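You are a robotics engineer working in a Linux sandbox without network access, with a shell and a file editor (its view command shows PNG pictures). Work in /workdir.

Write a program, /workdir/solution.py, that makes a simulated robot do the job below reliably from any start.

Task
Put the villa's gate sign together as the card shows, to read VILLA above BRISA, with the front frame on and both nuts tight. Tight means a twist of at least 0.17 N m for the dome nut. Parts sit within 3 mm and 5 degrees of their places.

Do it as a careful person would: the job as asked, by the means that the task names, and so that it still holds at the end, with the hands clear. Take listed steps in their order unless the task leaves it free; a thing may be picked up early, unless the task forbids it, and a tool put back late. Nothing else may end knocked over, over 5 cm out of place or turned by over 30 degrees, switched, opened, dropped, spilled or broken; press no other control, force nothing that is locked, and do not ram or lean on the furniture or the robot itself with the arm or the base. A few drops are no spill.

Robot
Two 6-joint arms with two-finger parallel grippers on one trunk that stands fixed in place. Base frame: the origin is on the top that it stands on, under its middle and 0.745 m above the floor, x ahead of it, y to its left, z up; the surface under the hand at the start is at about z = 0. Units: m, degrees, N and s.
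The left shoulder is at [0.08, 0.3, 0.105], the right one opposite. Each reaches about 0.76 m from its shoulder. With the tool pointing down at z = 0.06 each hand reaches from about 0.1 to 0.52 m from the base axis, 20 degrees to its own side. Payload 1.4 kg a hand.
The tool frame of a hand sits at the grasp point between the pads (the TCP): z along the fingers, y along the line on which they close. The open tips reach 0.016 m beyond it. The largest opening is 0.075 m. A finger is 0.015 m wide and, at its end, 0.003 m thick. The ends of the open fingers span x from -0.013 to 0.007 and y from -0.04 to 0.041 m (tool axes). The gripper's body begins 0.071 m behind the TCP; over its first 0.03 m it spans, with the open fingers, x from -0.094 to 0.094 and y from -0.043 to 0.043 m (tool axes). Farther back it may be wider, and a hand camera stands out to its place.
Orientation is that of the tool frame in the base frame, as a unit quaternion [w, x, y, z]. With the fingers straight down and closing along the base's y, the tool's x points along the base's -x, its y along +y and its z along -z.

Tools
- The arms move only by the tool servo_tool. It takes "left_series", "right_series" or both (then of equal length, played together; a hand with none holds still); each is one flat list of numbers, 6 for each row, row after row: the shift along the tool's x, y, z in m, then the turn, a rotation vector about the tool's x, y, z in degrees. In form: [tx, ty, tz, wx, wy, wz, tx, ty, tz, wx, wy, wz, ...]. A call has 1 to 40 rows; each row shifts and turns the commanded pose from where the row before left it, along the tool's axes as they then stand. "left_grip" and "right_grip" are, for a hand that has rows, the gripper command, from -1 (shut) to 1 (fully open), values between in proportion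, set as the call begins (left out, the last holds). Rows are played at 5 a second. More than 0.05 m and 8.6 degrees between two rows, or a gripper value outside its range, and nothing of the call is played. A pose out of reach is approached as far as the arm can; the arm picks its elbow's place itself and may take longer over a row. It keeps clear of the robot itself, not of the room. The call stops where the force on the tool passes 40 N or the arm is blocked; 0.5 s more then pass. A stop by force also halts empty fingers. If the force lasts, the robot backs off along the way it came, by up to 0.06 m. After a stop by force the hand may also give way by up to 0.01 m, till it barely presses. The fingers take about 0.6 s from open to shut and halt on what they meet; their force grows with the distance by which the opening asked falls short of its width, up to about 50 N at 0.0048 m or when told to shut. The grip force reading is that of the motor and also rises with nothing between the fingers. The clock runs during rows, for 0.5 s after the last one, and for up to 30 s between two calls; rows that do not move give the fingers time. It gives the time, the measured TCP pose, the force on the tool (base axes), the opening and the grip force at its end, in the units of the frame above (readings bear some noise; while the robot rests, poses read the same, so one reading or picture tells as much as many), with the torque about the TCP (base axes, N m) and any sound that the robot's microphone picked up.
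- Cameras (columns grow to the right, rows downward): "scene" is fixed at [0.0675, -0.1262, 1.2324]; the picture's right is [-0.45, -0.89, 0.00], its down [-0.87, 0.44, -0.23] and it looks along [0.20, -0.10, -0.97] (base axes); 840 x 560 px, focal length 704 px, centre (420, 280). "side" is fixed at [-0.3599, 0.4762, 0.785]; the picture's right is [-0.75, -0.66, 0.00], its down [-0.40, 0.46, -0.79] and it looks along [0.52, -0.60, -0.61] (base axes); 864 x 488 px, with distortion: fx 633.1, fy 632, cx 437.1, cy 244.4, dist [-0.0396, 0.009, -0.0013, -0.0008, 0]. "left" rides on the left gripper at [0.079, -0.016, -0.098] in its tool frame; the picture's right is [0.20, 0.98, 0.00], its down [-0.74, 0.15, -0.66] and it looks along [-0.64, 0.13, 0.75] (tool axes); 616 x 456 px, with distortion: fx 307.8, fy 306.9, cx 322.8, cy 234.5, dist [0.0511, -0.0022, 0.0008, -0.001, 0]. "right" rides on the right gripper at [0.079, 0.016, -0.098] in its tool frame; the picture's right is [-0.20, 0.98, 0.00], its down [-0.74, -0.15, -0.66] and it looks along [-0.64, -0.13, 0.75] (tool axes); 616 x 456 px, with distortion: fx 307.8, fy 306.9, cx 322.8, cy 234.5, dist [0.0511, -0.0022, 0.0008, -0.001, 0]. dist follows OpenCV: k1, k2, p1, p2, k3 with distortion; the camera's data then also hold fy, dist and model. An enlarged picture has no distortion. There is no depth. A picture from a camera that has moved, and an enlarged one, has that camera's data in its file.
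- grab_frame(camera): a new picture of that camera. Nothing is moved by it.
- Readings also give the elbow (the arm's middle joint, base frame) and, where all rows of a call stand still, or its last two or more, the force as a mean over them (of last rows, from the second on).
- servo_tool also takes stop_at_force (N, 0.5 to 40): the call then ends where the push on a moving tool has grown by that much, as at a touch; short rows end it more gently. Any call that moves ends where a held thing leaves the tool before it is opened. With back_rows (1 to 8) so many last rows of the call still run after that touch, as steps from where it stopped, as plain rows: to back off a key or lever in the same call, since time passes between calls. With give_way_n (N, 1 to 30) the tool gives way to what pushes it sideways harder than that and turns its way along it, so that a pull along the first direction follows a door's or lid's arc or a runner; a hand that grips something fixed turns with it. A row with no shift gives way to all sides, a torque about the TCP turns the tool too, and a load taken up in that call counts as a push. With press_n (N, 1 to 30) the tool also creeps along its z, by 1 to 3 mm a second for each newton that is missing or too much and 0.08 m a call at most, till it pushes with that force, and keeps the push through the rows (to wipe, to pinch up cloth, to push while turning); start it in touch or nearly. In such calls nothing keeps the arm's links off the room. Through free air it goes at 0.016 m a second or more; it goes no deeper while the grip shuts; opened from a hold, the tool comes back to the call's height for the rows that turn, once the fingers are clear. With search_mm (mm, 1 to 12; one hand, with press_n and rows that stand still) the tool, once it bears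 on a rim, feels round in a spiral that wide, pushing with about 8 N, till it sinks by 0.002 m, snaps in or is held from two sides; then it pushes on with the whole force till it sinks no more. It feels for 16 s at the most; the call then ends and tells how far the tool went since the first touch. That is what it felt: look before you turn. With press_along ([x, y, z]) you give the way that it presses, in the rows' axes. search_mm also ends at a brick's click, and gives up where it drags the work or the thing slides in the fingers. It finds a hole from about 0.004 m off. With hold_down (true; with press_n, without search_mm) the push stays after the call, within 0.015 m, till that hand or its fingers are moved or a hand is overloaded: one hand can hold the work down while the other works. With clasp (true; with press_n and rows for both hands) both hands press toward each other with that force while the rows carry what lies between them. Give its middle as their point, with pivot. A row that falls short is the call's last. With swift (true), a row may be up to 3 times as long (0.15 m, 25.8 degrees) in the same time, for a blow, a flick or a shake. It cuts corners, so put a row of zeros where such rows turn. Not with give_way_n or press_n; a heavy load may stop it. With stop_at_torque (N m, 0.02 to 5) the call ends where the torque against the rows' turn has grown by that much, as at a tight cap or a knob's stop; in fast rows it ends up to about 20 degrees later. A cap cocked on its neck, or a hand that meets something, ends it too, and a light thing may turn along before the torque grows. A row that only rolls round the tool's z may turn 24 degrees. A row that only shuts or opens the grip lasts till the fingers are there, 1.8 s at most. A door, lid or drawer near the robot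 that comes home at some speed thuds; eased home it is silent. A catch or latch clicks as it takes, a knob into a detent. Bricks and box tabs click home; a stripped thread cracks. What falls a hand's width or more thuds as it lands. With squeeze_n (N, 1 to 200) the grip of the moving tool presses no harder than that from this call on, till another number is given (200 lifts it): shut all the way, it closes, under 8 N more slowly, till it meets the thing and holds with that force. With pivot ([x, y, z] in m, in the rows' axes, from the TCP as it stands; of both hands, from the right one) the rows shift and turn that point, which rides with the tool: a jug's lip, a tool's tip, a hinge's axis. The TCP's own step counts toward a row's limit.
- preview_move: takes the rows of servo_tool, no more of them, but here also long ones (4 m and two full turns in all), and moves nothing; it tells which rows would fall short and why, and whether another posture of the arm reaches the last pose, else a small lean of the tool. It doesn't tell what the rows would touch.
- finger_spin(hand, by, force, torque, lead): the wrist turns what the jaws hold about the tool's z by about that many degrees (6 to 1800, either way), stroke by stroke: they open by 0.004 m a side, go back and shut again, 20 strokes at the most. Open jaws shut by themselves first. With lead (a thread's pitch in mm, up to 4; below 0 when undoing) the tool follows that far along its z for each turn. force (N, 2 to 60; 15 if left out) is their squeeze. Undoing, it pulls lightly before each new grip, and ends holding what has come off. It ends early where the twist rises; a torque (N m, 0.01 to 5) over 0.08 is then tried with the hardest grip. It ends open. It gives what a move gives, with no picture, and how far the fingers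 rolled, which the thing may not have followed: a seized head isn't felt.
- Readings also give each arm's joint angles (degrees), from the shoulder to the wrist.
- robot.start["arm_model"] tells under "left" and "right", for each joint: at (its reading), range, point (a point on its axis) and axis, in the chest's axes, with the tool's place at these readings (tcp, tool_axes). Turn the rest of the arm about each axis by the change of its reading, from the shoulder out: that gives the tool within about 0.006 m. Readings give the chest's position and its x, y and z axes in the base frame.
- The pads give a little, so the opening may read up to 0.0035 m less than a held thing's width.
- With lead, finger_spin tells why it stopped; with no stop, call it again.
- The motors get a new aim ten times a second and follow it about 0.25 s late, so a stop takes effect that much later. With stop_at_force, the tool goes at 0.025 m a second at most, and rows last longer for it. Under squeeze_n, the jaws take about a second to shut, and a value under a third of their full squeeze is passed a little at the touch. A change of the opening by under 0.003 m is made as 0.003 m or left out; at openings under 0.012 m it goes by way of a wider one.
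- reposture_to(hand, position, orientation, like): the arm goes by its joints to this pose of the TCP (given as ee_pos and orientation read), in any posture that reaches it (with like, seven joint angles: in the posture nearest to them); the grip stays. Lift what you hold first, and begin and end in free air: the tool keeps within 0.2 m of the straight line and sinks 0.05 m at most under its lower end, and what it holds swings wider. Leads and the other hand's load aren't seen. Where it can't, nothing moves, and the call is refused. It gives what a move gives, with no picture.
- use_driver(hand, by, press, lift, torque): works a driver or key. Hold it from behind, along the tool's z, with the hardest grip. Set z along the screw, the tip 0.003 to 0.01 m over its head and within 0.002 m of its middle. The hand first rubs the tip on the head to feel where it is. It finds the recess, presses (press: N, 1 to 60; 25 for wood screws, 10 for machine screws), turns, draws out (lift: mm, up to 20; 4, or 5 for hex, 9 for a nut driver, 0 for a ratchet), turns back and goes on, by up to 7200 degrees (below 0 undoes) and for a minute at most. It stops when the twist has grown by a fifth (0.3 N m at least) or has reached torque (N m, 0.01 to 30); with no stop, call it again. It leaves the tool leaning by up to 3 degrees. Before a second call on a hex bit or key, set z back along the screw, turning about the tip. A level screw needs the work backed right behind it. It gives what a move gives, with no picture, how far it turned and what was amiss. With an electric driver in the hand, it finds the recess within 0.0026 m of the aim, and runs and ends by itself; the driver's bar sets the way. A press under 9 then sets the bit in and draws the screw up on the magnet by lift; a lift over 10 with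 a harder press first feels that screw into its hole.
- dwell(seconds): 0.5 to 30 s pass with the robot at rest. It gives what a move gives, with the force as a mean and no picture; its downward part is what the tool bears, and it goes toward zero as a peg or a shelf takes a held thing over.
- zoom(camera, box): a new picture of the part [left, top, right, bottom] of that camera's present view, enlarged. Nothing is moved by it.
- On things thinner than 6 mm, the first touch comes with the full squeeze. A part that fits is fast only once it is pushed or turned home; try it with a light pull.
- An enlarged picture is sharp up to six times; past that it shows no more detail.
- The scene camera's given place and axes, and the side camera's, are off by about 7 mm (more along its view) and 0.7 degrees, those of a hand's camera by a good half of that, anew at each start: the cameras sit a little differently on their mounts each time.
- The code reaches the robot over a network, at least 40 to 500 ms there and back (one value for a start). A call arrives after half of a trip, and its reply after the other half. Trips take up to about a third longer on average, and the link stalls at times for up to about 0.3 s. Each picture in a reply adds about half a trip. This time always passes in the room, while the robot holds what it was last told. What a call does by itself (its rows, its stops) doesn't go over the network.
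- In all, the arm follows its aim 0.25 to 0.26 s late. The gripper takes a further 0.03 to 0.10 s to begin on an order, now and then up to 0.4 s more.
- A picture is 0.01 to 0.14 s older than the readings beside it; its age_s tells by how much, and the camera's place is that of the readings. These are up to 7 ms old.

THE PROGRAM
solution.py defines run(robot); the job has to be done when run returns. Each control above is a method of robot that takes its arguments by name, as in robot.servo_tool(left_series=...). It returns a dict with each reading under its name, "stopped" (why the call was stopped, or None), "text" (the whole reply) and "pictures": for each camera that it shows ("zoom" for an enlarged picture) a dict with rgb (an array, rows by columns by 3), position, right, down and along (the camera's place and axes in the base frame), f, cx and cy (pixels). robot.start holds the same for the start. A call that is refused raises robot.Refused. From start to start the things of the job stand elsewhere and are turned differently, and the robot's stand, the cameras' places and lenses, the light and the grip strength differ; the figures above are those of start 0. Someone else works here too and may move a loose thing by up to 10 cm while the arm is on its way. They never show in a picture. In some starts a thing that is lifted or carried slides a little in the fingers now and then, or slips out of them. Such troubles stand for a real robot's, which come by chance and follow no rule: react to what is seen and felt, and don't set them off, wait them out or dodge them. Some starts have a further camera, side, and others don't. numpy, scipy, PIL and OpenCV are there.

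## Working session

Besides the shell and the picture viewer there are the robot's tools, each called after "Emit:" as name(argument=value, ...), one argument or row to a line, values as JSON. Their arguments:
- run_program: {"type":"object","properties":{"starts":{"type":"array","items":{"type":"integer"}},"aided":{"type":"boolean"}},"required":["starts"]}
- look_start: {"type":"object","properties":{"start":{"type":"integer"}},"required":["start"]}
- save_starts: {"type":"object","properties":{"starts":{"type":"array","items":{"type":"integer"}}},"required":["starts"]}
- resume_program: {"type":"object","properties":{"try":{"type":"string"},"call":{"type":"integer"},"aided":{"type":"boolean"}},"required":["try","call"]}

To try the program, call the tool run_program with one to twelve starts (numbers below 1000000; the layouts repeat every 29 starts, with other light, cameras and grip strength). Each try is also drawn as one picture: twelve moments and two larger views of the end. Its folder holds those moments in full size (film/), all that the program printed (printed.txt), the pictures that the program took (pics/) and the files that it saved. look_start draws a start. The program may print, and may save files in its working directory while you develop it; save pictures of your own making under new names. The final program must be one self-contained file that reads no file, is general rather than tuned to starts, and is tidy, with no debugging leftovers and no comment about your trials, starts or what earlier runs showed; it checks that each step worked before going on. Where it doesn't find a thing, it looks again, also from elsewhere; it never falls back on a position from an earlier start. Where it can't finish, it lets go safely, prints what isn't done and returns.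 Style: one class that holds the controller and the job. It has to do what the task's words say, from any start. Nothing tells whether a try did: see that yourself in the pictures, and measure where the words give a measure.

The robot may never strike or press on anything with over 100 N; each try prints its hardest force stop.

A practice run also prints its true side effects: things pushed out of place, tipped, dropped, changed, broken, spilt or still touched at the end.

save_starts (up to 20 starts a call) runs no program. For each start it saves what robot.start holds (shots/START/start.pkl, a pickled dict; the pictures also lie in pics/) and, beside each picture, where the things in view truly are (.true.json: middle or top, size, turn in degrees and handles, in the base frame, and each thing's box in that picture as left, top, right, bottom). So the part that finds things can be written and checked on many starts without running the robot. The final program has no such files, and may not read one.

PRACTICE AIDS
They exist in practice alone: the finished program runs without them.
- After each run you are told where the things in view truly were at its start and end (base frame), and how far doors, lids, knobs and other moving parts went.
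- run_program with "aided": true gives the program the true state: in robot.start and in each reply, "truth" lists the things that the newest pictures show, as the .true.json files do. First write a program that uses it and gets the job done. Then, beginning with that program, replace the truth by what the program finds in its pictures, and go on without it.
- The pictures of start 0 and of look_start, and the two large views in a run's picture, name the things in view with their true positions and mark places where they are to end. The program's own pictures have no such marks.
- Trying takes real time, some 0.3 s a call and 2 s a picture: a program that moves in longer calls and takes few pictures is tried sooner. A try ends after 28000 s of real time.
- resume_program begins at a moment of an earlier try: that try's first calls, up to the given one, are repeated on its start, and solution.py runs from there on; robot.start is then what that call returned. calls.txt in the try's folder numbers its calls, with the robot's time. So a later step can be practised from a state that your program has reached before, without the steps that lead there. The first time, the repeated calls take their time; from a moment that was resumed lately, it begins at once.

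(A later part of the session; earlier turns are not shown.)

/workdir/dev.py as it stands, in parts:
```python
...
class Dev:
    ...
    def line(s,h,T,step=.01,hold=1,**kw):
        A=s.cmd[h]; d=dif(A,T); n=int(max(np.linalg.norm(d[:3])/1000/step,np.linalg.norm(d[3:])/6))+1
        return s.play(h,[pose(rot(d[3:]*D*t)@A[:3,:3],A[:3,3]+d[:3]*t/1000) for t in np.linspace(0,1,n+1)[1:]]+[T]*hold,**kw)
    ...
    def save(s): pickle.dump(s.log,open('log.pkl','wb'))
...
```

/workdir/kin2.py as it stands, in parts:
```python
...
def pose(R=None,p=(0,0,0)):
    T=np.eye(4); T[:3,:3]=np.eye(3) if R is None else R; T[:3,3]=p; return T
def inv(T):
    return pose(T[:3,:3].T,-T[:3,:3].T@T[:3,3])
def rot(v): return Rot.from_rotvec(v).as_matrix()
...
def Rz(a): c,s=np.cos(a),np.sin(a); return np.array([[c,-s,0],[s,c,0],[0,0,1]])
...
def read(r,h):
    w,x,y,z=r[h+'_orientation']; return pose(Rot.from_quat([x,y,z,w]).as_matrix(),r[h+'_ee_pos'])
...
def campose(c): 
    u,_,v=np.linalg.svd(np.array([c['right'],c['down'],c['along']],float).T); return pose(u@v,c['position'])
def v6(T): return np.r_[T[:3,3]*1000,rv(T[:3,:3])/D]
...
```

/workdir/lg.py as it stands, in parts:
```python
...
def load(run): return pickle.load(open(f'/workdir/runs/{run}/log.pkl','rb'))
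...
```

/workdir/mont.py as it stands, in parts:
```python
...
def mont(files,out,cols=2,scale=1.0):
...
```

View /workdir/view/a.png

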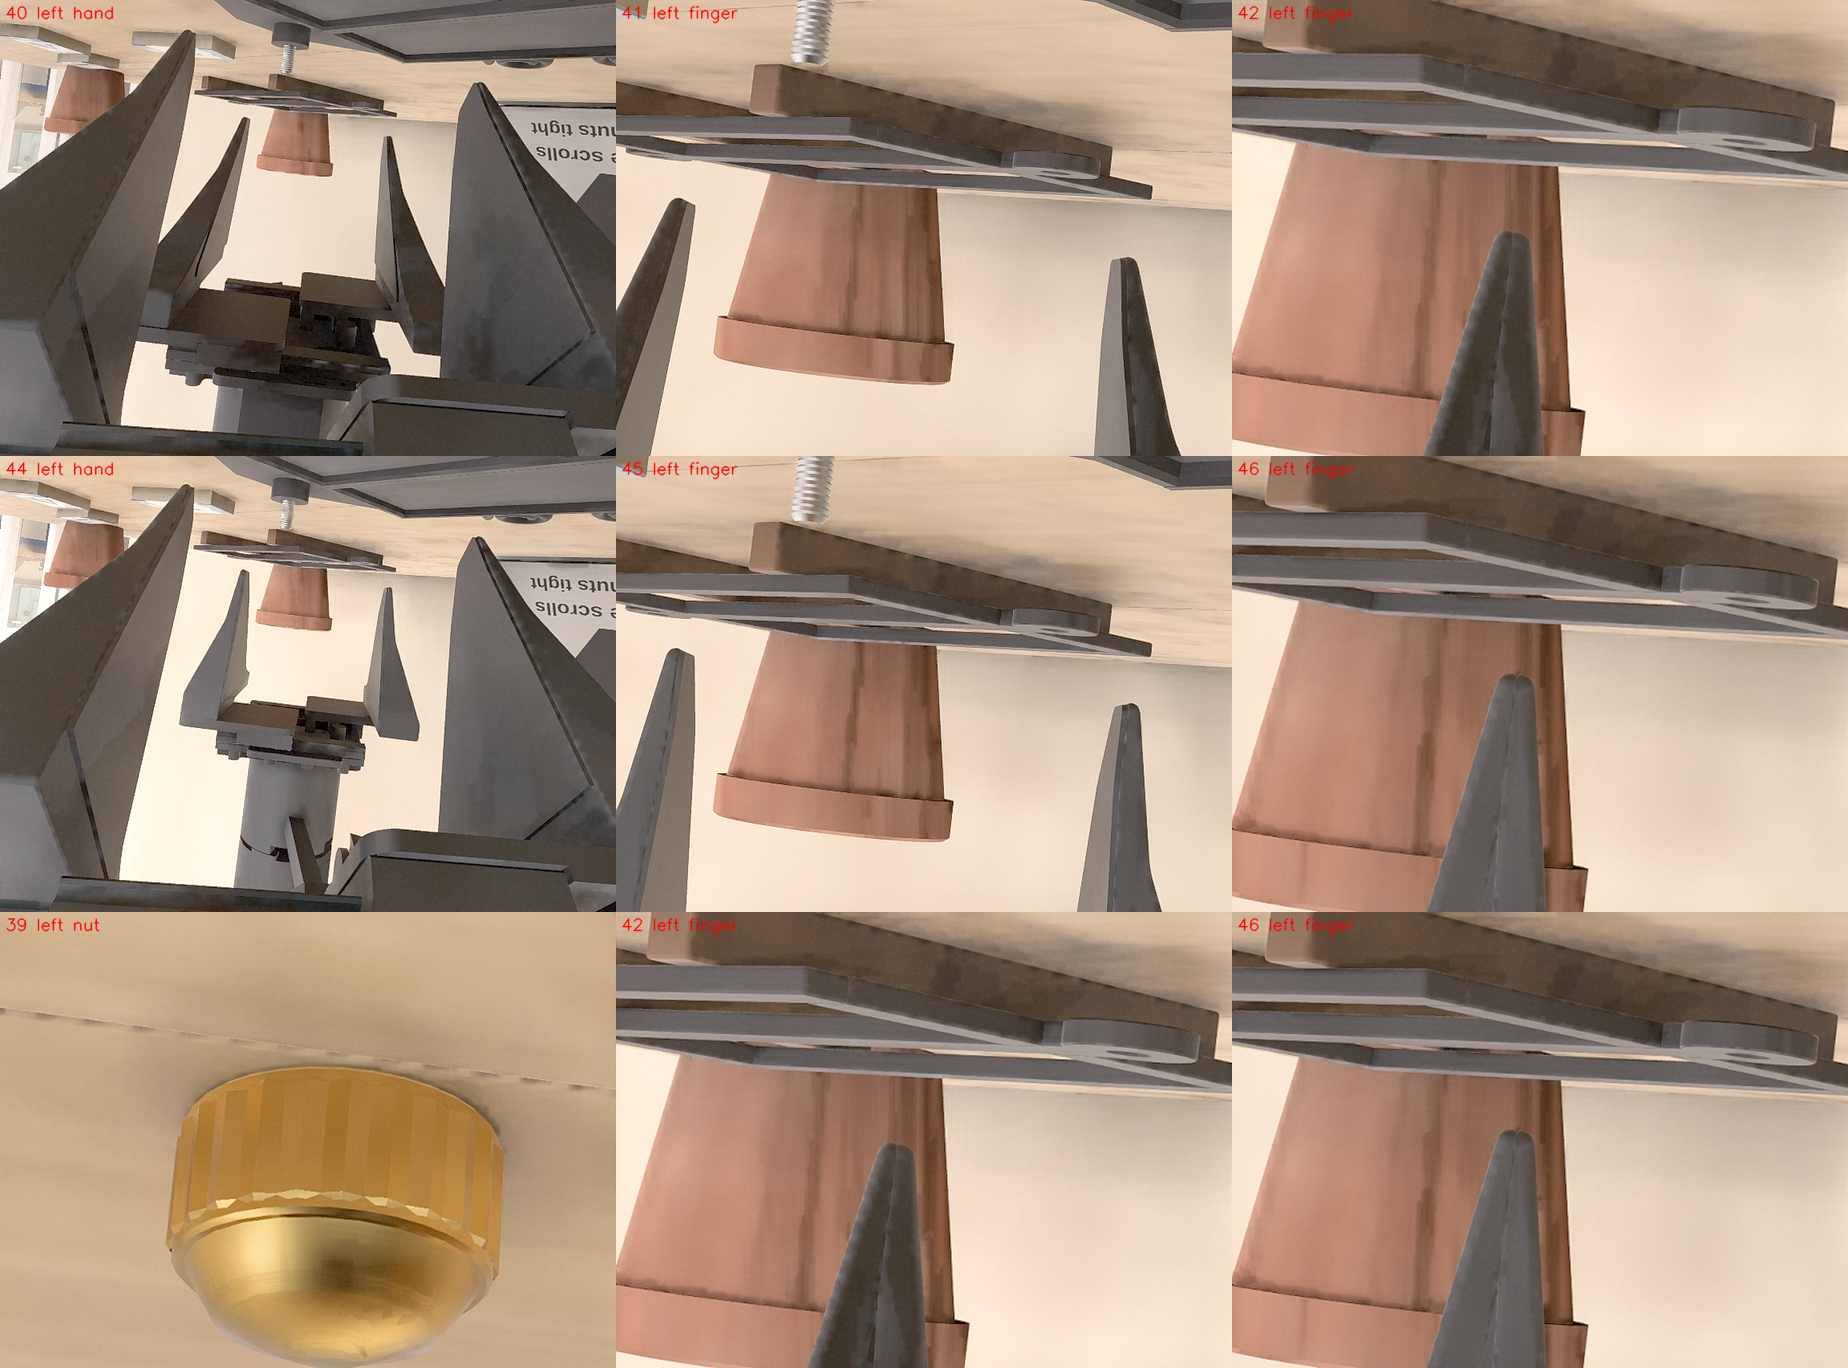

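View /workdir/view/b.png

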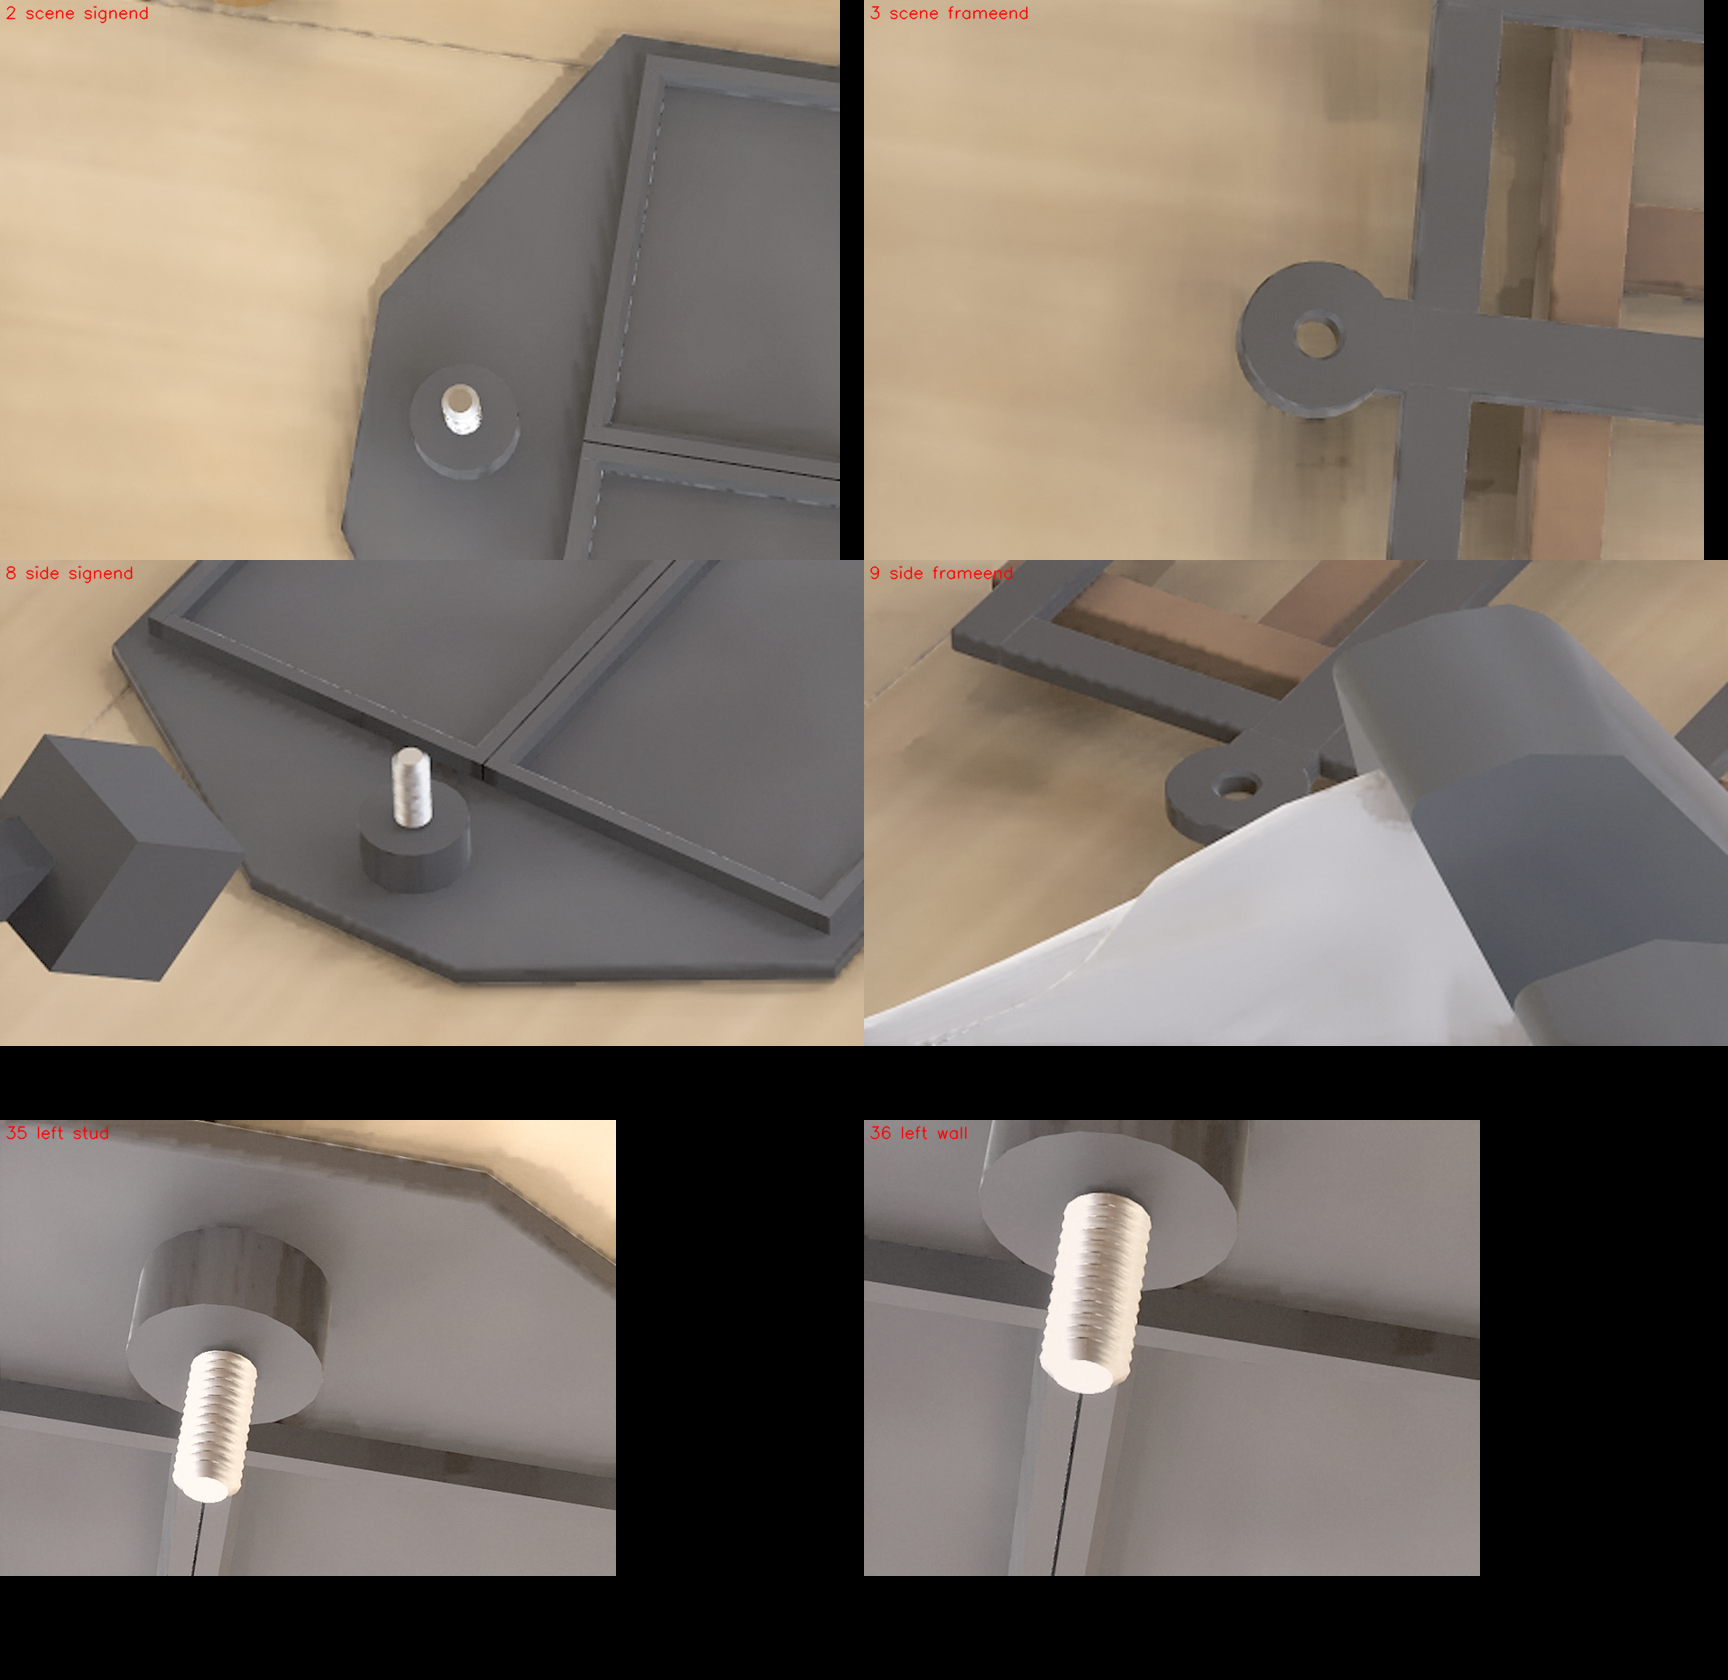

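```bash
cd /workdir; cat > meas.py <<'E'
import numpy as np,cv2
from kin2 import *
from scipy.optimize import least_squares
def proj(pic,P): return np.stack([pic['cx']+pic['f']*P[...,0]/P[...,2],pic['cy']+pic['f']*P[...,1]/P[...,2]],-1)
def app(T,P): return P@T[:3,:3].T+T[:3,3]
def rectify(pic,T,x0,x1,y0,y1,res,z=0,img=None):
    X,Y=np.meshgrid(np.arange(x0,x1,res)+res/2,np.arange(y1,y0,-res)-res/2)
    uv=proj(pic,app(T,np.stack([X,Y,np.full_like(X,z)],-1))).astype(np.float32)-OFF
    return cv2.remap(pic['rgb'] if img is None else img,uv[...,0],uv[...,1],cv2.INTER_CUBIC)
OFF=0.5
def search(img,uv,n,w,rng,absval=False):
    t=np.stack([-n[:,1],n[:,0]],1); s=np.arange(-rng-1.5,rng+1.51,.5)
    prof=0
    for k in (-2,-1,0,1,2):
        g=(uv[:,None]+s[None,:,None]*n[:,None]+k*t[:,None]-OFF).astype(np.float32)
        prof=prof+cv2.remap(img,g[...,0],g[...,1],cv2.INTER_LINEAR,borderMode=cv2.BORDER_REPLICATE)/5
    f=(prof*w[:,None]).sum(-1); d=f[:,4:]-f[:,:-4]; d=np.where(np.reshape(absval,(-1,1)),np.abs(d),d); s=s[2:-2]
    k=np.argmax(d[:,1:-1]*np.exp(-.5*(s[1:-1]/rng/1.2)**2),1)+1; i=np.arange(len(k)); a,b,c=d[i,k-1],d[i,k],d[i,k+1]
    sub=np.clip(.5*(a-c)/np.minimum(a-2*b+c,-1e-6),-1,1)
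    H,W=img.shape[:2]; ok=(uv[:,0]>4)&(uv[:,1]>4)&(uv[:,0]<W-4)&(uv[:,1]<H-4)&(b>=a)&(b>=c)
    return s[k]+sub*.5,b*ok
def seg(a,b,n,m=.06):
    a,b=np.array(a,float),np.array(b,float); t=np.linspace(m,1-m,n)[:,None]; P=a+(b-a)*t; d=(b-a)/np.linalg.norm(b-a)
    return P,np.tile(d,(n,1))
def curve(f,ts):
    P=np.array([f(t) for t in ts]); d=np.array([f(t+1e-4) for t in ts])-P; return P,d/np.linalg.norm(d,axis=1)[:,None]
def bundle(model,par,free,views,ranges,thr=4,verbose=True,poseprior=None):
    """model(par,campos_mm,viewidx)->list of (P,Tn,w,abs) in mm; views: dict(pic,T) T obj->cam (mm)"""
    names=list(free)
    def geo(par,v,T,cp):
        L=model(par,cp,v); P=np.vstack([l[0] for l in L]); Tn=np.vstack([l[1] for l in L])
        uv=proj(v['pic'],app(T,P)); t=proj(v['pic'],app(T,P+Tn*.1))-uv; t/=np.linalg.norm(t,axis=1)[:,None]
        return L,uv,np.stack([-t[:,1],t[:,0]],1)
    for rng in ranges:
        obs=[]
        for v in views:
            cp=inv(v['T'])[:3,3]; L,uv,n=geo(par,v,v['T'],cp)
            w=np.vstack([np.tile(l[2],(len(l[0]),1)) for l in L]); ab=np.concatenate([[l[3]]*len(l[0]) for l in L])
            o,st=search(v['pic']['rgb'].astype(np.float32),uv,n,w,rng,ab); ok=st>np.where(ab,thr*.4,thr*2)
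            obs.append((cp,uv+n*o[:,None],n,ok))
        def unpack(x):
            p=dict(par); p.update(zip(names,x[:len(names)])); Ts=[]
            for i,v in enumerate(views):
                d=x[len(names)+6*i:][:6]; Ts.append(v['T']@pose(rot(d[3:]*D),d[:3]))
            return p,Ts
        def res(x):
            p,Ts=unpack(x); out=[]
            for v,T,(cp,q,n,ok) in zip(views,Ts,obs):
                _,uv,_=geo(p,v,T,cp); out.append((((uv-q)*n).sum(1))[ok])
            for v,T in zip(views,Ts):
                if 'T0' in v: out.append(v6(inv(v['T0'])@T)*[1e-3,1e-3,1e-3,1,1,1]/v['sig'])
            out.append((x[:len(names)]-[par[k] for k in names])*.05)
            return np.concatenate(out)
        x0=np.r_[[par[k] for k in names],np.zeros(6*len(views))]
        r=least_squares(res,x0,loss='cauchy',f_scale=max(.4,rng/5),x_scale='jac',max_nfev=12,diff_step=None)
        par,Ts=unpack(r.x)
        for v,T,o in zip(views,Ts,obs): v['T']=T; v['obs']=o; v['uv']=geo(par,v,T,o[0])[1]
    if verbose: print('med',np.median(np.abs(r.fun)).round(2),{k:round(float(par[k]),2) for k in names})
    return par
def draw(v,gamma=.7,k=1):
    im=(255*(v['pic']['rgb'][...,::-1]/255.)**gamma).astype(np.uint8).copy()
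    if k!=1: im=cv2.resize(im,None,fx=k,fy=k,interpolation=cv2.INTER_CUBIC)
    cp,q,n,ok=v['obs']; e=np.abs(((v['uv']-q)*n).sum(1))
    for p,o,ee in zip(v['uv'],ok,e):
        if np.abs(p).max()<3000: cv2.circle(im,tuple(((p*k-.5)*16).astype(int)),16,(0,255,0) if o and ee<1 else (0,0,255),-1,cv2.LINE_AA,4)
    return im
def mm(T): T=T.copy(); T[:3,3]*=1000; return T
E
cat > m_tile.py <<'E'
from meas import *; from lg import *
np.set_printoptions(precision=2,suppress=True,linewidth=200)
BR=np.array([-1,0,1.])
def tile(p,cp,v):
    w,t,b,l=p['w'],p['top'],p['bot'],p['line']; L=[]
    # inside (blue) lies to the left seen from above; image normal points to the right => sign -1
    S=lambda a,b,n,m=.08:seg((*a,0),(*b,0),n,m)
    L+=[(*S((w,t),(-w,t),14),-BR,0),(*S((-w,t),(-w,l),6,.15),-BR,0),(*S((-w,l),(w,l),14),-BR,0),(*S((w,l),(w,t),6,.15),-BR,0)]
    L+=[(*S((-w,b),(w,b),14),-BR,0),(*S((w,b),(w,b+7),6,.15),-BR,0),(*S((-w,b+7),(-w,b),6,.15),-BR,0)]
    L+=[(*curve(lambda a:(p['ex']+p['ea']*np.cos(a),p['ey']-p['eb']*np.sin(a),0),np.linspace(0,6.28,16,endpoint=False)),-BR,0)]
    if p.get('wave',1): L+=[(*curve(lambda x:(-x,p['wy']+p['wa']*np.sin(p['wk']*-x+p['wp']),0),np.linspace(-13.5,13.5,20)),-BR,0)]
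    return L
par=dict(w=14.8,top=28.8,bot=-28.8,line=19,ex=0,ey=24,ea=6,eb=3,wy=-20,wa=1.4,wk=.4,wp=0,wave=0)
if __name__=='__main__':
    L=load('005_start16'); tr=[x for x in L[0]['truth'] if x['name']=='letter tile']; views=[]
    for e,x in zip(L[12:22],tr):
        pic=e['pic']; T=inv(campose(pic))@pose(Rz(x['yaw']*D),[*x['centre'][:2],.009]); T=mm(T)
        r=pic['rgb'].astype(float); m=(r[...,2]-r[...,0]>25).astype(np.uint8); n,lab,st,cen=cv2.connectedComponentsWithStats(m); ys,xs=np.nonzero(m)
        c=np.array(cv2.minAreaRect(np.c_[xs,ys].astype(np.float32))[0]); T[:2,3]=(c-[pic['cx'],pic['cy']])/pic['f']*T[2,3]
        views.append(dict(pic=pic,T=T,T0=T.copy(),sig=np.array([30,30,3,.1,.1,3]),x=x))
    ims=[rectify(v['pic'],v['T'],-20,20,-35,35,.1)[...,::-1] for v in views]
    mont([np.ascontiguousarray(i) for i in ims],'view/a.png',5)
    import pickle; pickle.dump(views,open('tv.pkl','wb'))
E
python3 m_tile.py
```

```text
(no output)
```

View /workdir/view/a.png

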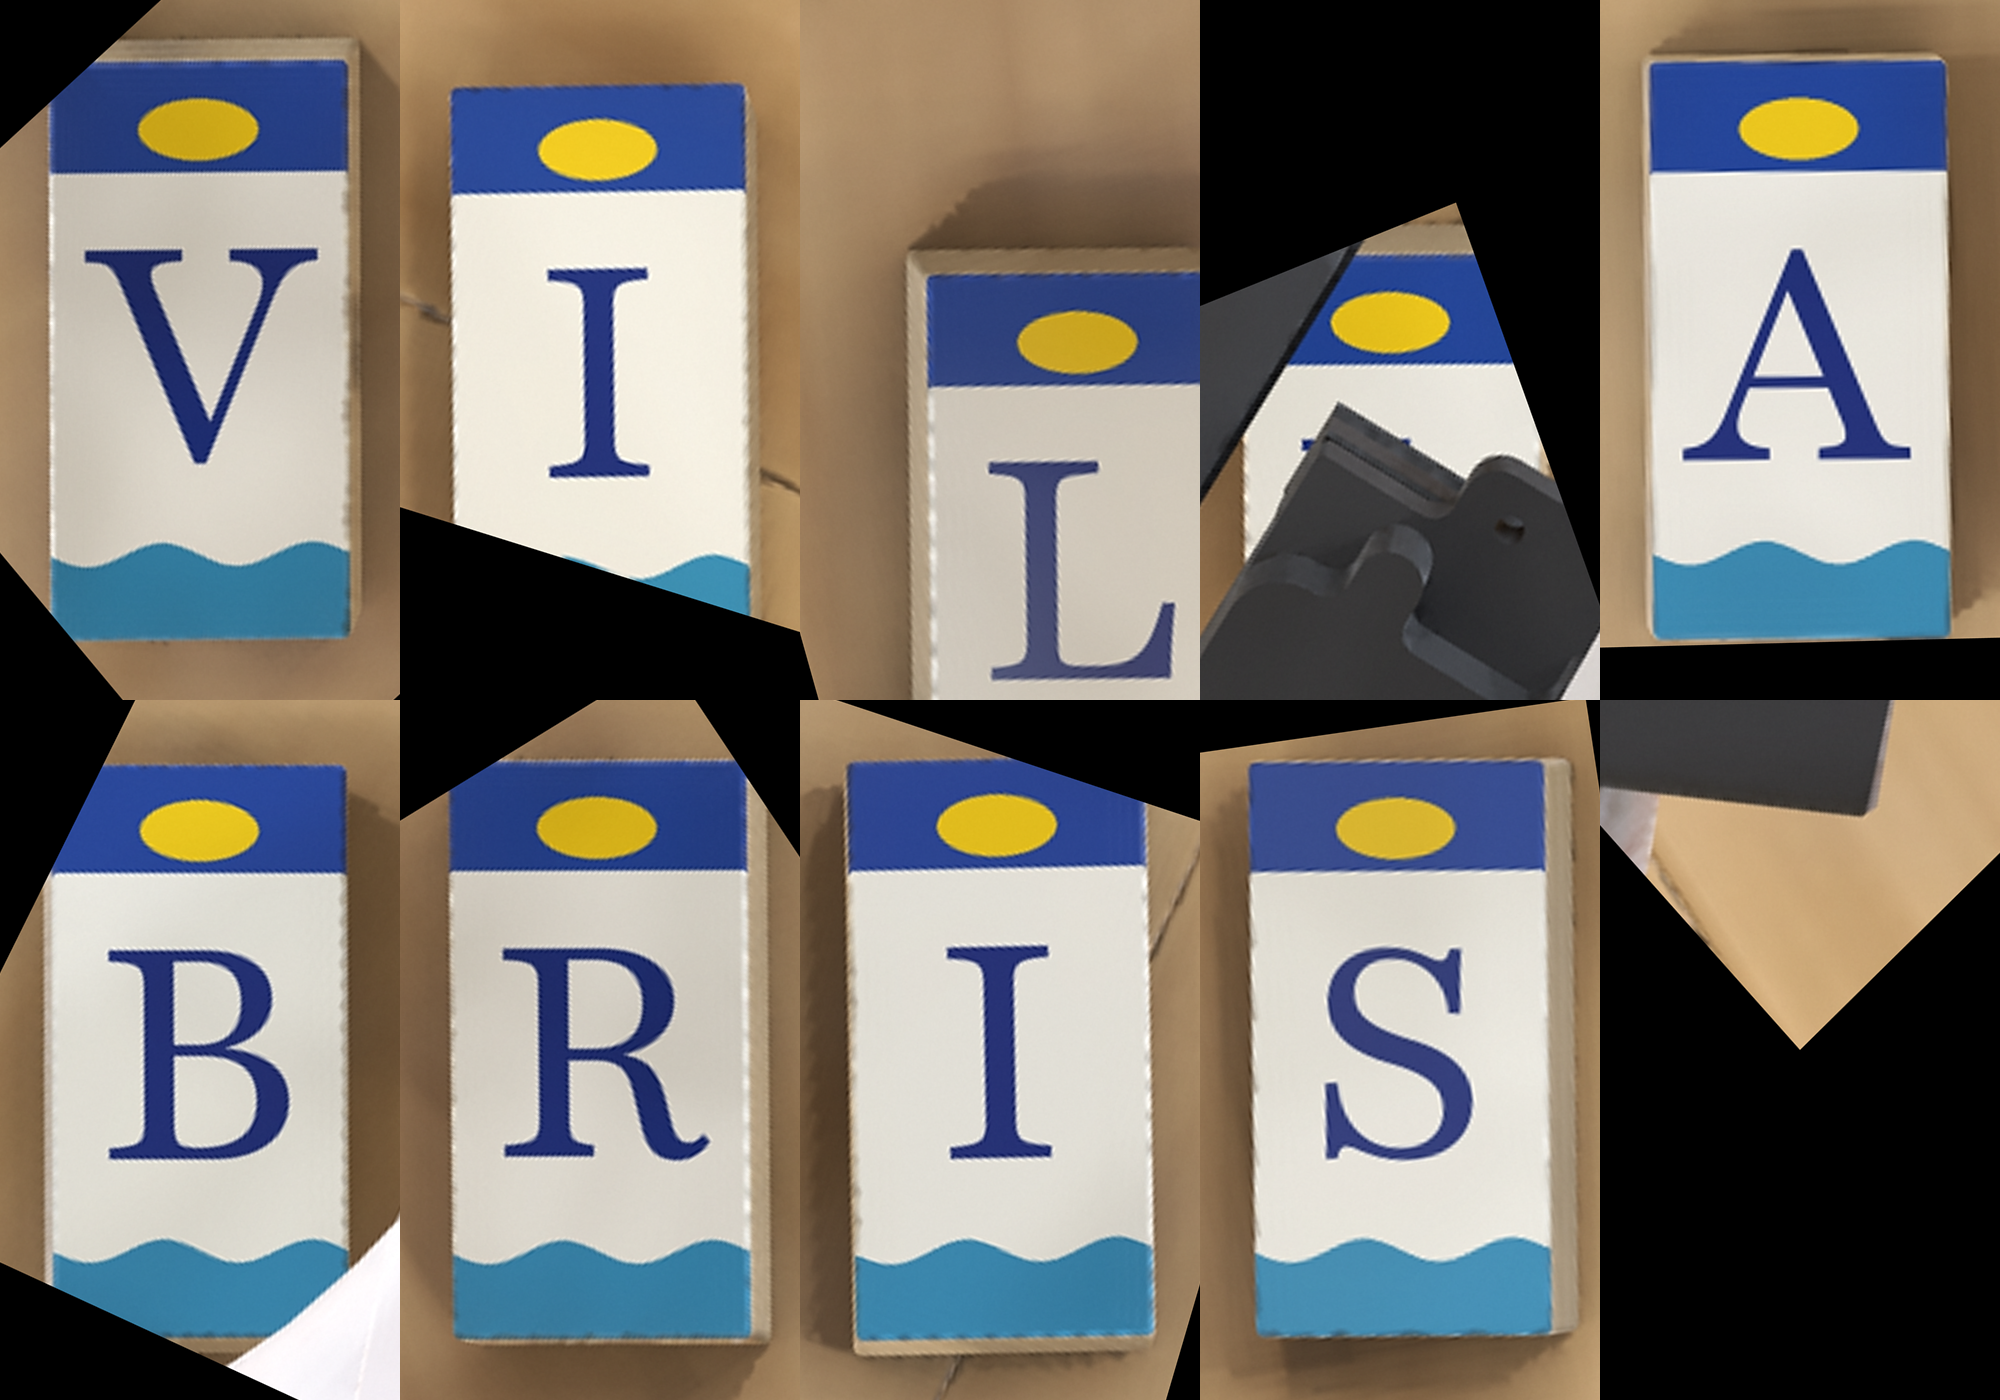

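```bash
cd /workdir; cat > m_tile2.py <<'E'
from m_tile import *
import pickle
par.update(w=14.9,top=28.9,bot=-28.9,line=17.9,ey=22.1,ea=6,eb=3.1,wy=-20.4,wa=1.1,wk=2*np.pi/15,wp=np.pi,wave=1)
def init(pic,T):
    # centre on the yellow dot
    r=pic['rgb'].astype(float); m=((r[...,1]-r[...,2])/(r.sum(-1)+1)>.29).astype(np.uint8); n,lab,st,cen=cv2.connectedComponentsWithStats(m)
    k=1+np.argmax(st[1:,4]); p=app(T,np.array([0,22.1,0])); T=T.copy(); T[:2,3]+=(cen[k]+.5-[pic['cx'],pic['cy']])/pic['f']*p[2]-p[:2]; return T
views=[v for i,v in enumerate(pickle.load(open('tv.pkl','rb'))) if i not in (3,9)]
for v in views: v['T']=init(v['pic'],v['T']); v['T0']=v['T'].copy(); v['sig']=np.array([30,30,3,.2,.2,3])
L=load('004_start0'); hv=[]
for i,e in enumerate(L):
    if e['tag']=='tile':
        T=init(e['pic'],mm(inv(campose(e['pic']))@pose(Rz(163*D),[.33,-.512,.009]))); hv.append(dict(pic=e['pic'],T=T,e=e))
for v in views+hv: bundle(tile,par,[],[v],[25,12,6,3],verbose=False)
par=bundle(tile,par,['w','line','ex','ey','ea','eb','wy','wa','wk','wp'],views[:5]+hv[:2]+hv[-4:],[3,2,2])
print(par)
for v in views+hv: bundle(tile,par,[],[v],[2,2],verbose=False)
for v in hv:
    Tw=mm(campose(v['pic']))@v['T']; print('tile in read frame',Tw[:3,3],rv(Tw[:3,:3]@Rz(-163*D))/D)
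# scene camera calibration from truth
def res(x):
    C=mm(campose(views[0]['pic']))@pose(rot(x[3:]*D),x[:3]); out=[]
    for v in views: out.append((proj(v['pic'],app(inv(C),np.r_[np.array(v['x']['centre'][:2])*1000,9]))-proj(v['pic'],v['T'][:3,3]))/v['pic']['f']*1200)
    return np.concatenate(out)
r=least_squares(res,np.zeros(6)); print(r.x,r.fun); C=mm(campose(views[0]['pic']))@pose(rot(r.x[3:]*D),r.x[:3]); np.save('C16.npy',C)
for v in views:
    T=inv(C)@pose(Rz(v['x']['yaw']*D),np.r_[np.array(v['x']['centre'][:2])*1000,9]); v['T0']=T; v['T']=T.copy(); v['sig']=np.array([30,30,.0002,.02,.02,3]); bundle(tile,par,[],[v],[8,4,2],verbose=False)
    print('scale',v['T'][2,3]/T[2,3],end=' ')
mont([draw(v) for v in hv[:2]+hv[-4:]],'view/a.png',3)
E
python3 m_tile2.py
```

```text
med 0.13 {'w': 14.86, 'line': 18.0, 'ex': -0.06, 'ey': 22.24, 'ea': 5.97, 'eb': 3.1, 'wy': -20.36, 'wa': 1.15, 'wk': 0.42, 'wp': 3.15}
{'w': np.float64(14.861321274860057), 'top': 28.9, 'bot': -28.9, 'line': np.float64(18.003463573034367), 'ex': np.float64(-0.0568313751723401), 'ey': np.float64(22.239133673599596), 'ea': np.float64(5.96777985739778), 'eb': np.float64(3.10488242784391), 'wy': np.float64(-20.35723659535457), 'wa': np.float64(1.145133141812696), 'wk': np.float64(0.41948262157422694), 'wp': np.float64(3.1527885702015794), 'wave': 1}
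tile in read frame [ 331.25 -502.82    0.82] [0.1  2.95 0.59]
tile in read frame [ 333.17 -503.29    0.56] [0.17 3.07 0.59]
tile in read frame [ 334.04 -501.91    1.05] [0.38 3.07 0.88]
tile in read frame [ 333.31 -503.31    0.9 ] [0.26 3.09 0.63]
tile in read frame [ 334.23 -502.27    0.71] [0.31 3.07 0.89]
tile in read frame [ 332.89 -503.27    0.77] [0.28 3.08 0.59]
tile in read frame [ 332.69 -503.32    0.94] [0.14 3.09 0.56]
tile in read frame [ 333.05 -503.45    0.46] [0.32 3.09 0.62]
tile in read frame [ 332.77 -502.55    1.41] [0.47 3.13 0.64]
tile in read frame [ 333.91 -502.      0.88] [0.26 3.14 0.88]
tile in read frame [ 333.2  -502.12    1.12] [0.36 3.25 0.92]
tile in read frame [ 333.01 -503.38    0.67] [0.19 3.02 0.59]
tile in read frame [ 333.47 -502.34    0.85] [0.41 3.06 0.9 ]
tile in read frame [ 333.28 -503.38    0.83] [0.25 3.06 0.62]
tile in read frame [ 332.86 -512.17   -1.36] [0.11 2.83 0.48]
tile in read frame [ 335.91 -506.94    0.  ] [0.75 3.41 0.9 ]
tile in read frame [ 327.58 -500.95    1.  ] [0.16 3.42 0.85]
tile in read frame [ 322.75 -502.7    -0.45] [0.22 3.64 0.87]
[-0.8  -4.76 -6.4   0.23 -0.87  0.7 ] [-0.18 -0.07  0.26  0.08 -0.04 -0.24 -0.02  0.03 -0.15  0.09 -0.22  0.09  0.19  0.32  0.17 -0.31]
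scale 0.9999779005545223 scale 0.9999958051176306 scale 0.9999739152407069 scale 1.0000039986757199 scale 1.0000033252634122 scale 1.0000118896988979 scale 1.0000444738971364 scale 0.9999641819376704 
```

```bash
cd /workdir; cat >> m_tile2.py <<'E'
print()
for v in views:
    T=v['T0']; v['sig']=np.array([30,30,30,.02,.02,3]); bundle(tile,par,[],[v],[2,2],verbose=False); print('scale',round(v['T'][2,3]/T[2,3],4),end=' ')
E
python3 m_tile2.py | tail -1
cat > m_sign.py <<'E'
from meas import *; from lg import *
np.set_printoptions(precision=2,suppress=True,linewidth=200)
G=np.ones(3)/3; RED=np.array([.7,.3,0])
def silhouette(P,Tn,prof,cp,cen=False):
    """P samples (z=0), outward normal is right of tangent; prof list of (offset,z)"""
    n=np.c_[Tn[:,1],-Tn[:,0],0*Tn[:,0]]; C=np.stack([P+n*o+[0,0,z] for o,z in prof],1); d=C-cp
    ang=np.arctan2((d*n[:,None]).sum(-1),-d[...,2]); return C[np.arange(len(P)),np.argmax(ang,1)]
def sign(p,cp,v):
    L=[]; a,b,c,d=p['a'],p['b'],p['c'],p['d']; t=p['t']; wz=p['wz']; X,Y,Yi,wt=p['X'],p['Y'],p['Yi'],p['wt']
    O=[(a,-b),(a,b),(c,d),(-c,d),(-a,b),(-a,-b),(-c,-d),(c,-d)]
    for i in range(8):
        A,B=O[i],O[(i+1)%8]; P,Tn=seg((*A,0),(*B,0),16 if i%4==2 else 10); prof=[(0,0),(0,t)]
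        if i%4==2: prof.append((Y+wt-d,wz))
        if i==2: k=np.abs(np.linspace(-1,1,16))>.6; P,Tn=P[k],Tn[k]
        L.append((silhouette(P,Tn,prof,cp),Tn,RED,0))
    if v.get('inner'):
        for sx in(1,-1):
            for sy in (1,-1):
                L.append((*seg((sx*X,sy*Yi,wz),(sx*X,sy*Y,wz),12),G,1)); L.append((*seg((sx*(X+wt),sy*Yi,wz),(sx*(X+wt),sy*Y,wz),12),G,1))
                L.append((*seg((0,sy*Y,wz),(sx*X,sy*Y,wz),14),G,1)); L.append((*seg((0,sy*(Y+wt),wz),(sx*X,sy*(Y+wt),wz),14),G,1))
                L.append((*seg((0,sy*Yi,wz),(sx*X,sy*Yi,wz),14),G,1))
            s=np.array([sx*p['s'],0,0]); dv=cp-s; az=np.arctan2(dv[1],dv[0])
            L.append((*curve(lambda q:s+[p['br']*np.cos(q),p['br']*np.sin(q),p['bz']],az+np.linspace(-2.2,2.2,16)),G,1))
            L.append((*curve(lambda q:s+[p['br']*np.cos(q),p['br']*np.sin(q),t],az+np.linspace(-1.3,1.3,8)),G,1))
            n=np.array([-np.sin(az),np.cos(az),0])*p['sr']
            L.append((*seg(s+n+[0,0,p['bz']+1],s+n+[0,0,p['sz']-2],6),-G,0)); L.append((*seg(s-n+[0,0,p['sz']-2],s-n+[0,0,p['bz']+1],6),-G,0))
            L.append((*curve(lambda q:s+[p['tr']*np.cos(q),p['tr']*np.sin(q),p['sz']],az+np.pi+np.linspace(-.7,.7,5)),-G,0))
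    return L
par=dict(a=118,b=20,c=82,d=71.5,t=3,wz=7,X=76.5,Y=63.5,Yi=3.2,wt=3,s=100,br=9,bz=12.5,sr=2.9,sz=26,tr=2.1)
C16=np.load('C16.npy'); L=load('005_start16'); S=pose(Rz(-90*D),[320,150,0])
if __name__=='__main__':
    v=dict(pic=L[0]['pic'],T=inv(C16)@S); v['T0']=v['T'].copy(); v['sig']=np.array([30,30,.00002,.002,.002,3])
    par=bundle(sign,par,['a','b','c','d'],[v],[14,8,4,2]); print(v6(C16@v['T']))
    im=rectify(v['pic'],v['T'],-125,125,-80,105,.15,z=7)[...,::-1]; im=(255*(im/255.)**.6).astype(np.uint8).copy()
    for x in range(-120,121,10): cv2.line(im,(int((x+125)/.15),0),(int((x+125)/.15),20),(0,0,255)); cv2.putText(im,str(x),(int((x+125)/.15)-10,35),0,.4,(0,0,255))
    for y in range(-70,101,10): cv2.line(im,(0,int((105-y)/.15)),(20,int((105-y)/.15)),(0,0,255)); cv2.putText(im,str(y),(22,int((105-y)/.15)),0,.4,(0,0,255))
    cv2.imwrite('view/a.png',im)
E
python3 m_sign.py
```

```text
scale 1.0007 scale 0.9984 scale 0.9994 scale 1.0009 scale 1.002 scale 1.0004 scale 0.9999 scale 1.0018 med 0.14 {'a': 117.93, 'b': 19.9, 'c': 85.12, 'd': 70.61}
[320132.84 150181.95      0.       -0.        0.      -89.94]
```

View /workdir/view/a.png

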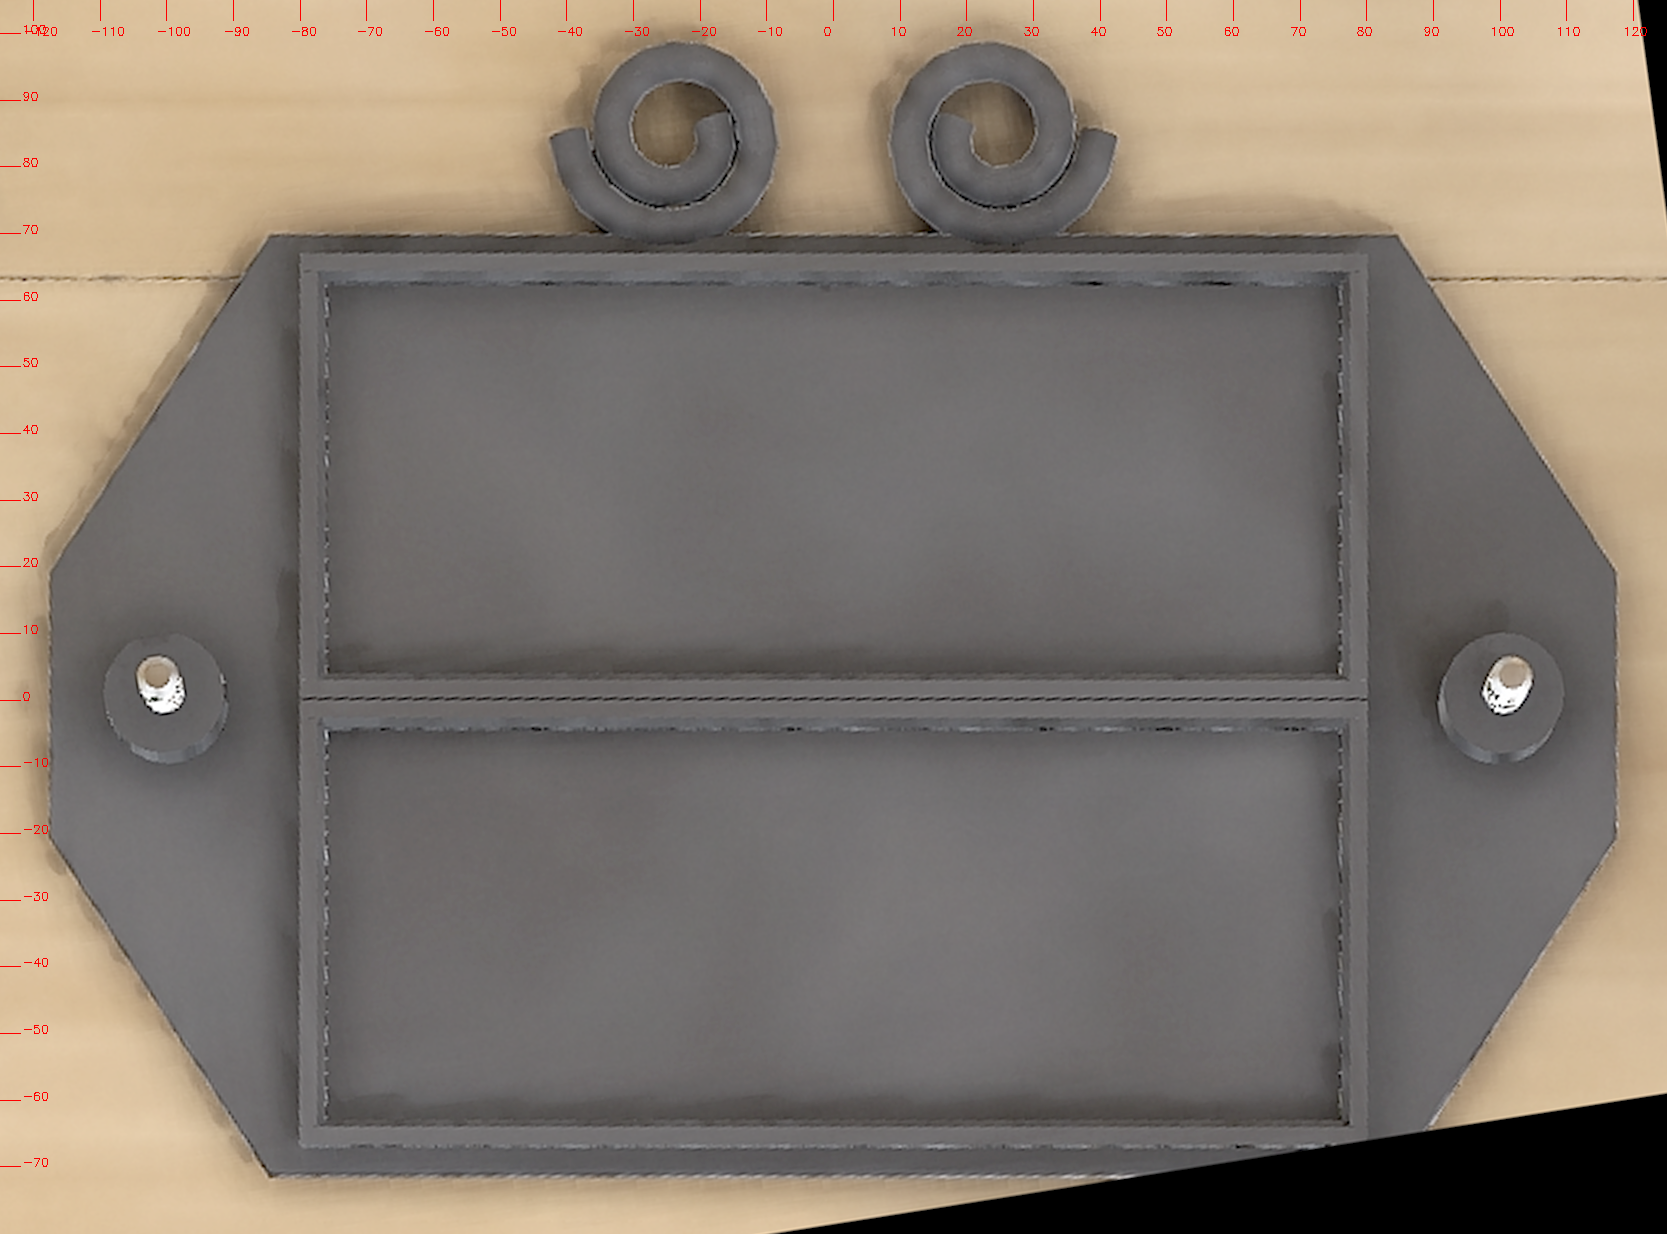

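```bash
cd /workdir; python3 - <<'E'
s=open('meas.py').read()
s=s.replace("d=x[len(names)+6*i:][:6]; Ts.append","d=x[len(names)+6*grp[i]:][:6]; Ts.append").replace("    names=list(free)\n","    names=list(free); keys=[v.get('g',id(v)) for v in views]; uq=list(dict.fromkeys(keys)); grp=[uq.index(k) for k in keys]\n").replace("np.zeros(6*len(views))","np.zeros(6*len(uq))")
s=s.replace("for rng in ranges:\n        obs=[]","for rng in ranges:\n        obs=[]").replace("uv,n,w,rng,ab)","uv,n,w,rng*v.get('k',1),ab)")
open('meas.py','w').write(s)
E
cat > m_sign2.py <<'E'
from m_sign import *
import pickle
par.update(a=118,b=20,c=85,d=70.6,X=77.4,Y=64.2,Yi=2.7,wt=2.7)
def group(idx,g,T,**kw): return [dict(pic=L[i]['pic'],T=T.copy(),g=g,i=i,**kw) for i in idx]
V=group([0,2,4],'scene',inv(C16)@S); V[0]['T0']=V[0]['T'].copy(); V[0]['sig']=np.array([30,30,.00002,.002,.002,3])
bundle(sign,par,[],V[:1],[4,2],verbose=False)
for v in V: v['T']=V[0]['T'].copy()
for idx in ([6,8,10],[24,25,26,27,28],[29,30,31,32,33],[34,35,36,37,38]):
    T=inv(mm(campose(L[idx[0]]['pic'])))@S; g=group(idx,idx[0],T)
    if idx[0]==6: g[0]['T0']=T.copy(); g[0]['sig']=np.array([.02,.02,.02,.5,.5,.5]); bundle(sign,par,[],g[:1],[70,50,30],verbose=False); del g[0]['T0']
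    bundle(sign,par,[],g[:1],[40,25,12,6,3,2],verbose=False)
    for v in g: v['T']=g[0]['T'].copy()
    V+=g
for v in V: v['inner']=1; v['k']=1 if v['i'] in(0,6,24,29,34) else 2 if v['i']<20 else 4
par=bundle(sign,par,[k for k in par if k!='a'],V,[2.5,2,1.5,1.5,1.2],thr=3)
pickle.dump((V,par),open('sv.pkl','wb'))
mont([draw(v,.55) for v in V if v['i'] in (8,25,26,30,31,33,35,36,29)],'view/a.png',3)
E
python3 m_sign2.py
```

```text
med 0.2 {'b': 19.71, 'c': 84.95, 'd': 70.61, 't': 3.1, 'wz': 7.37, 'X': 77.39, 'Y': 64.19, 'Yi': 2.82, 'wt': 2.65, 's': 100.05, 'br': 8.96, 'bz': 12.25, 'sr': 3.01, 'sz': 25.54, 'tr': 2.47}
```

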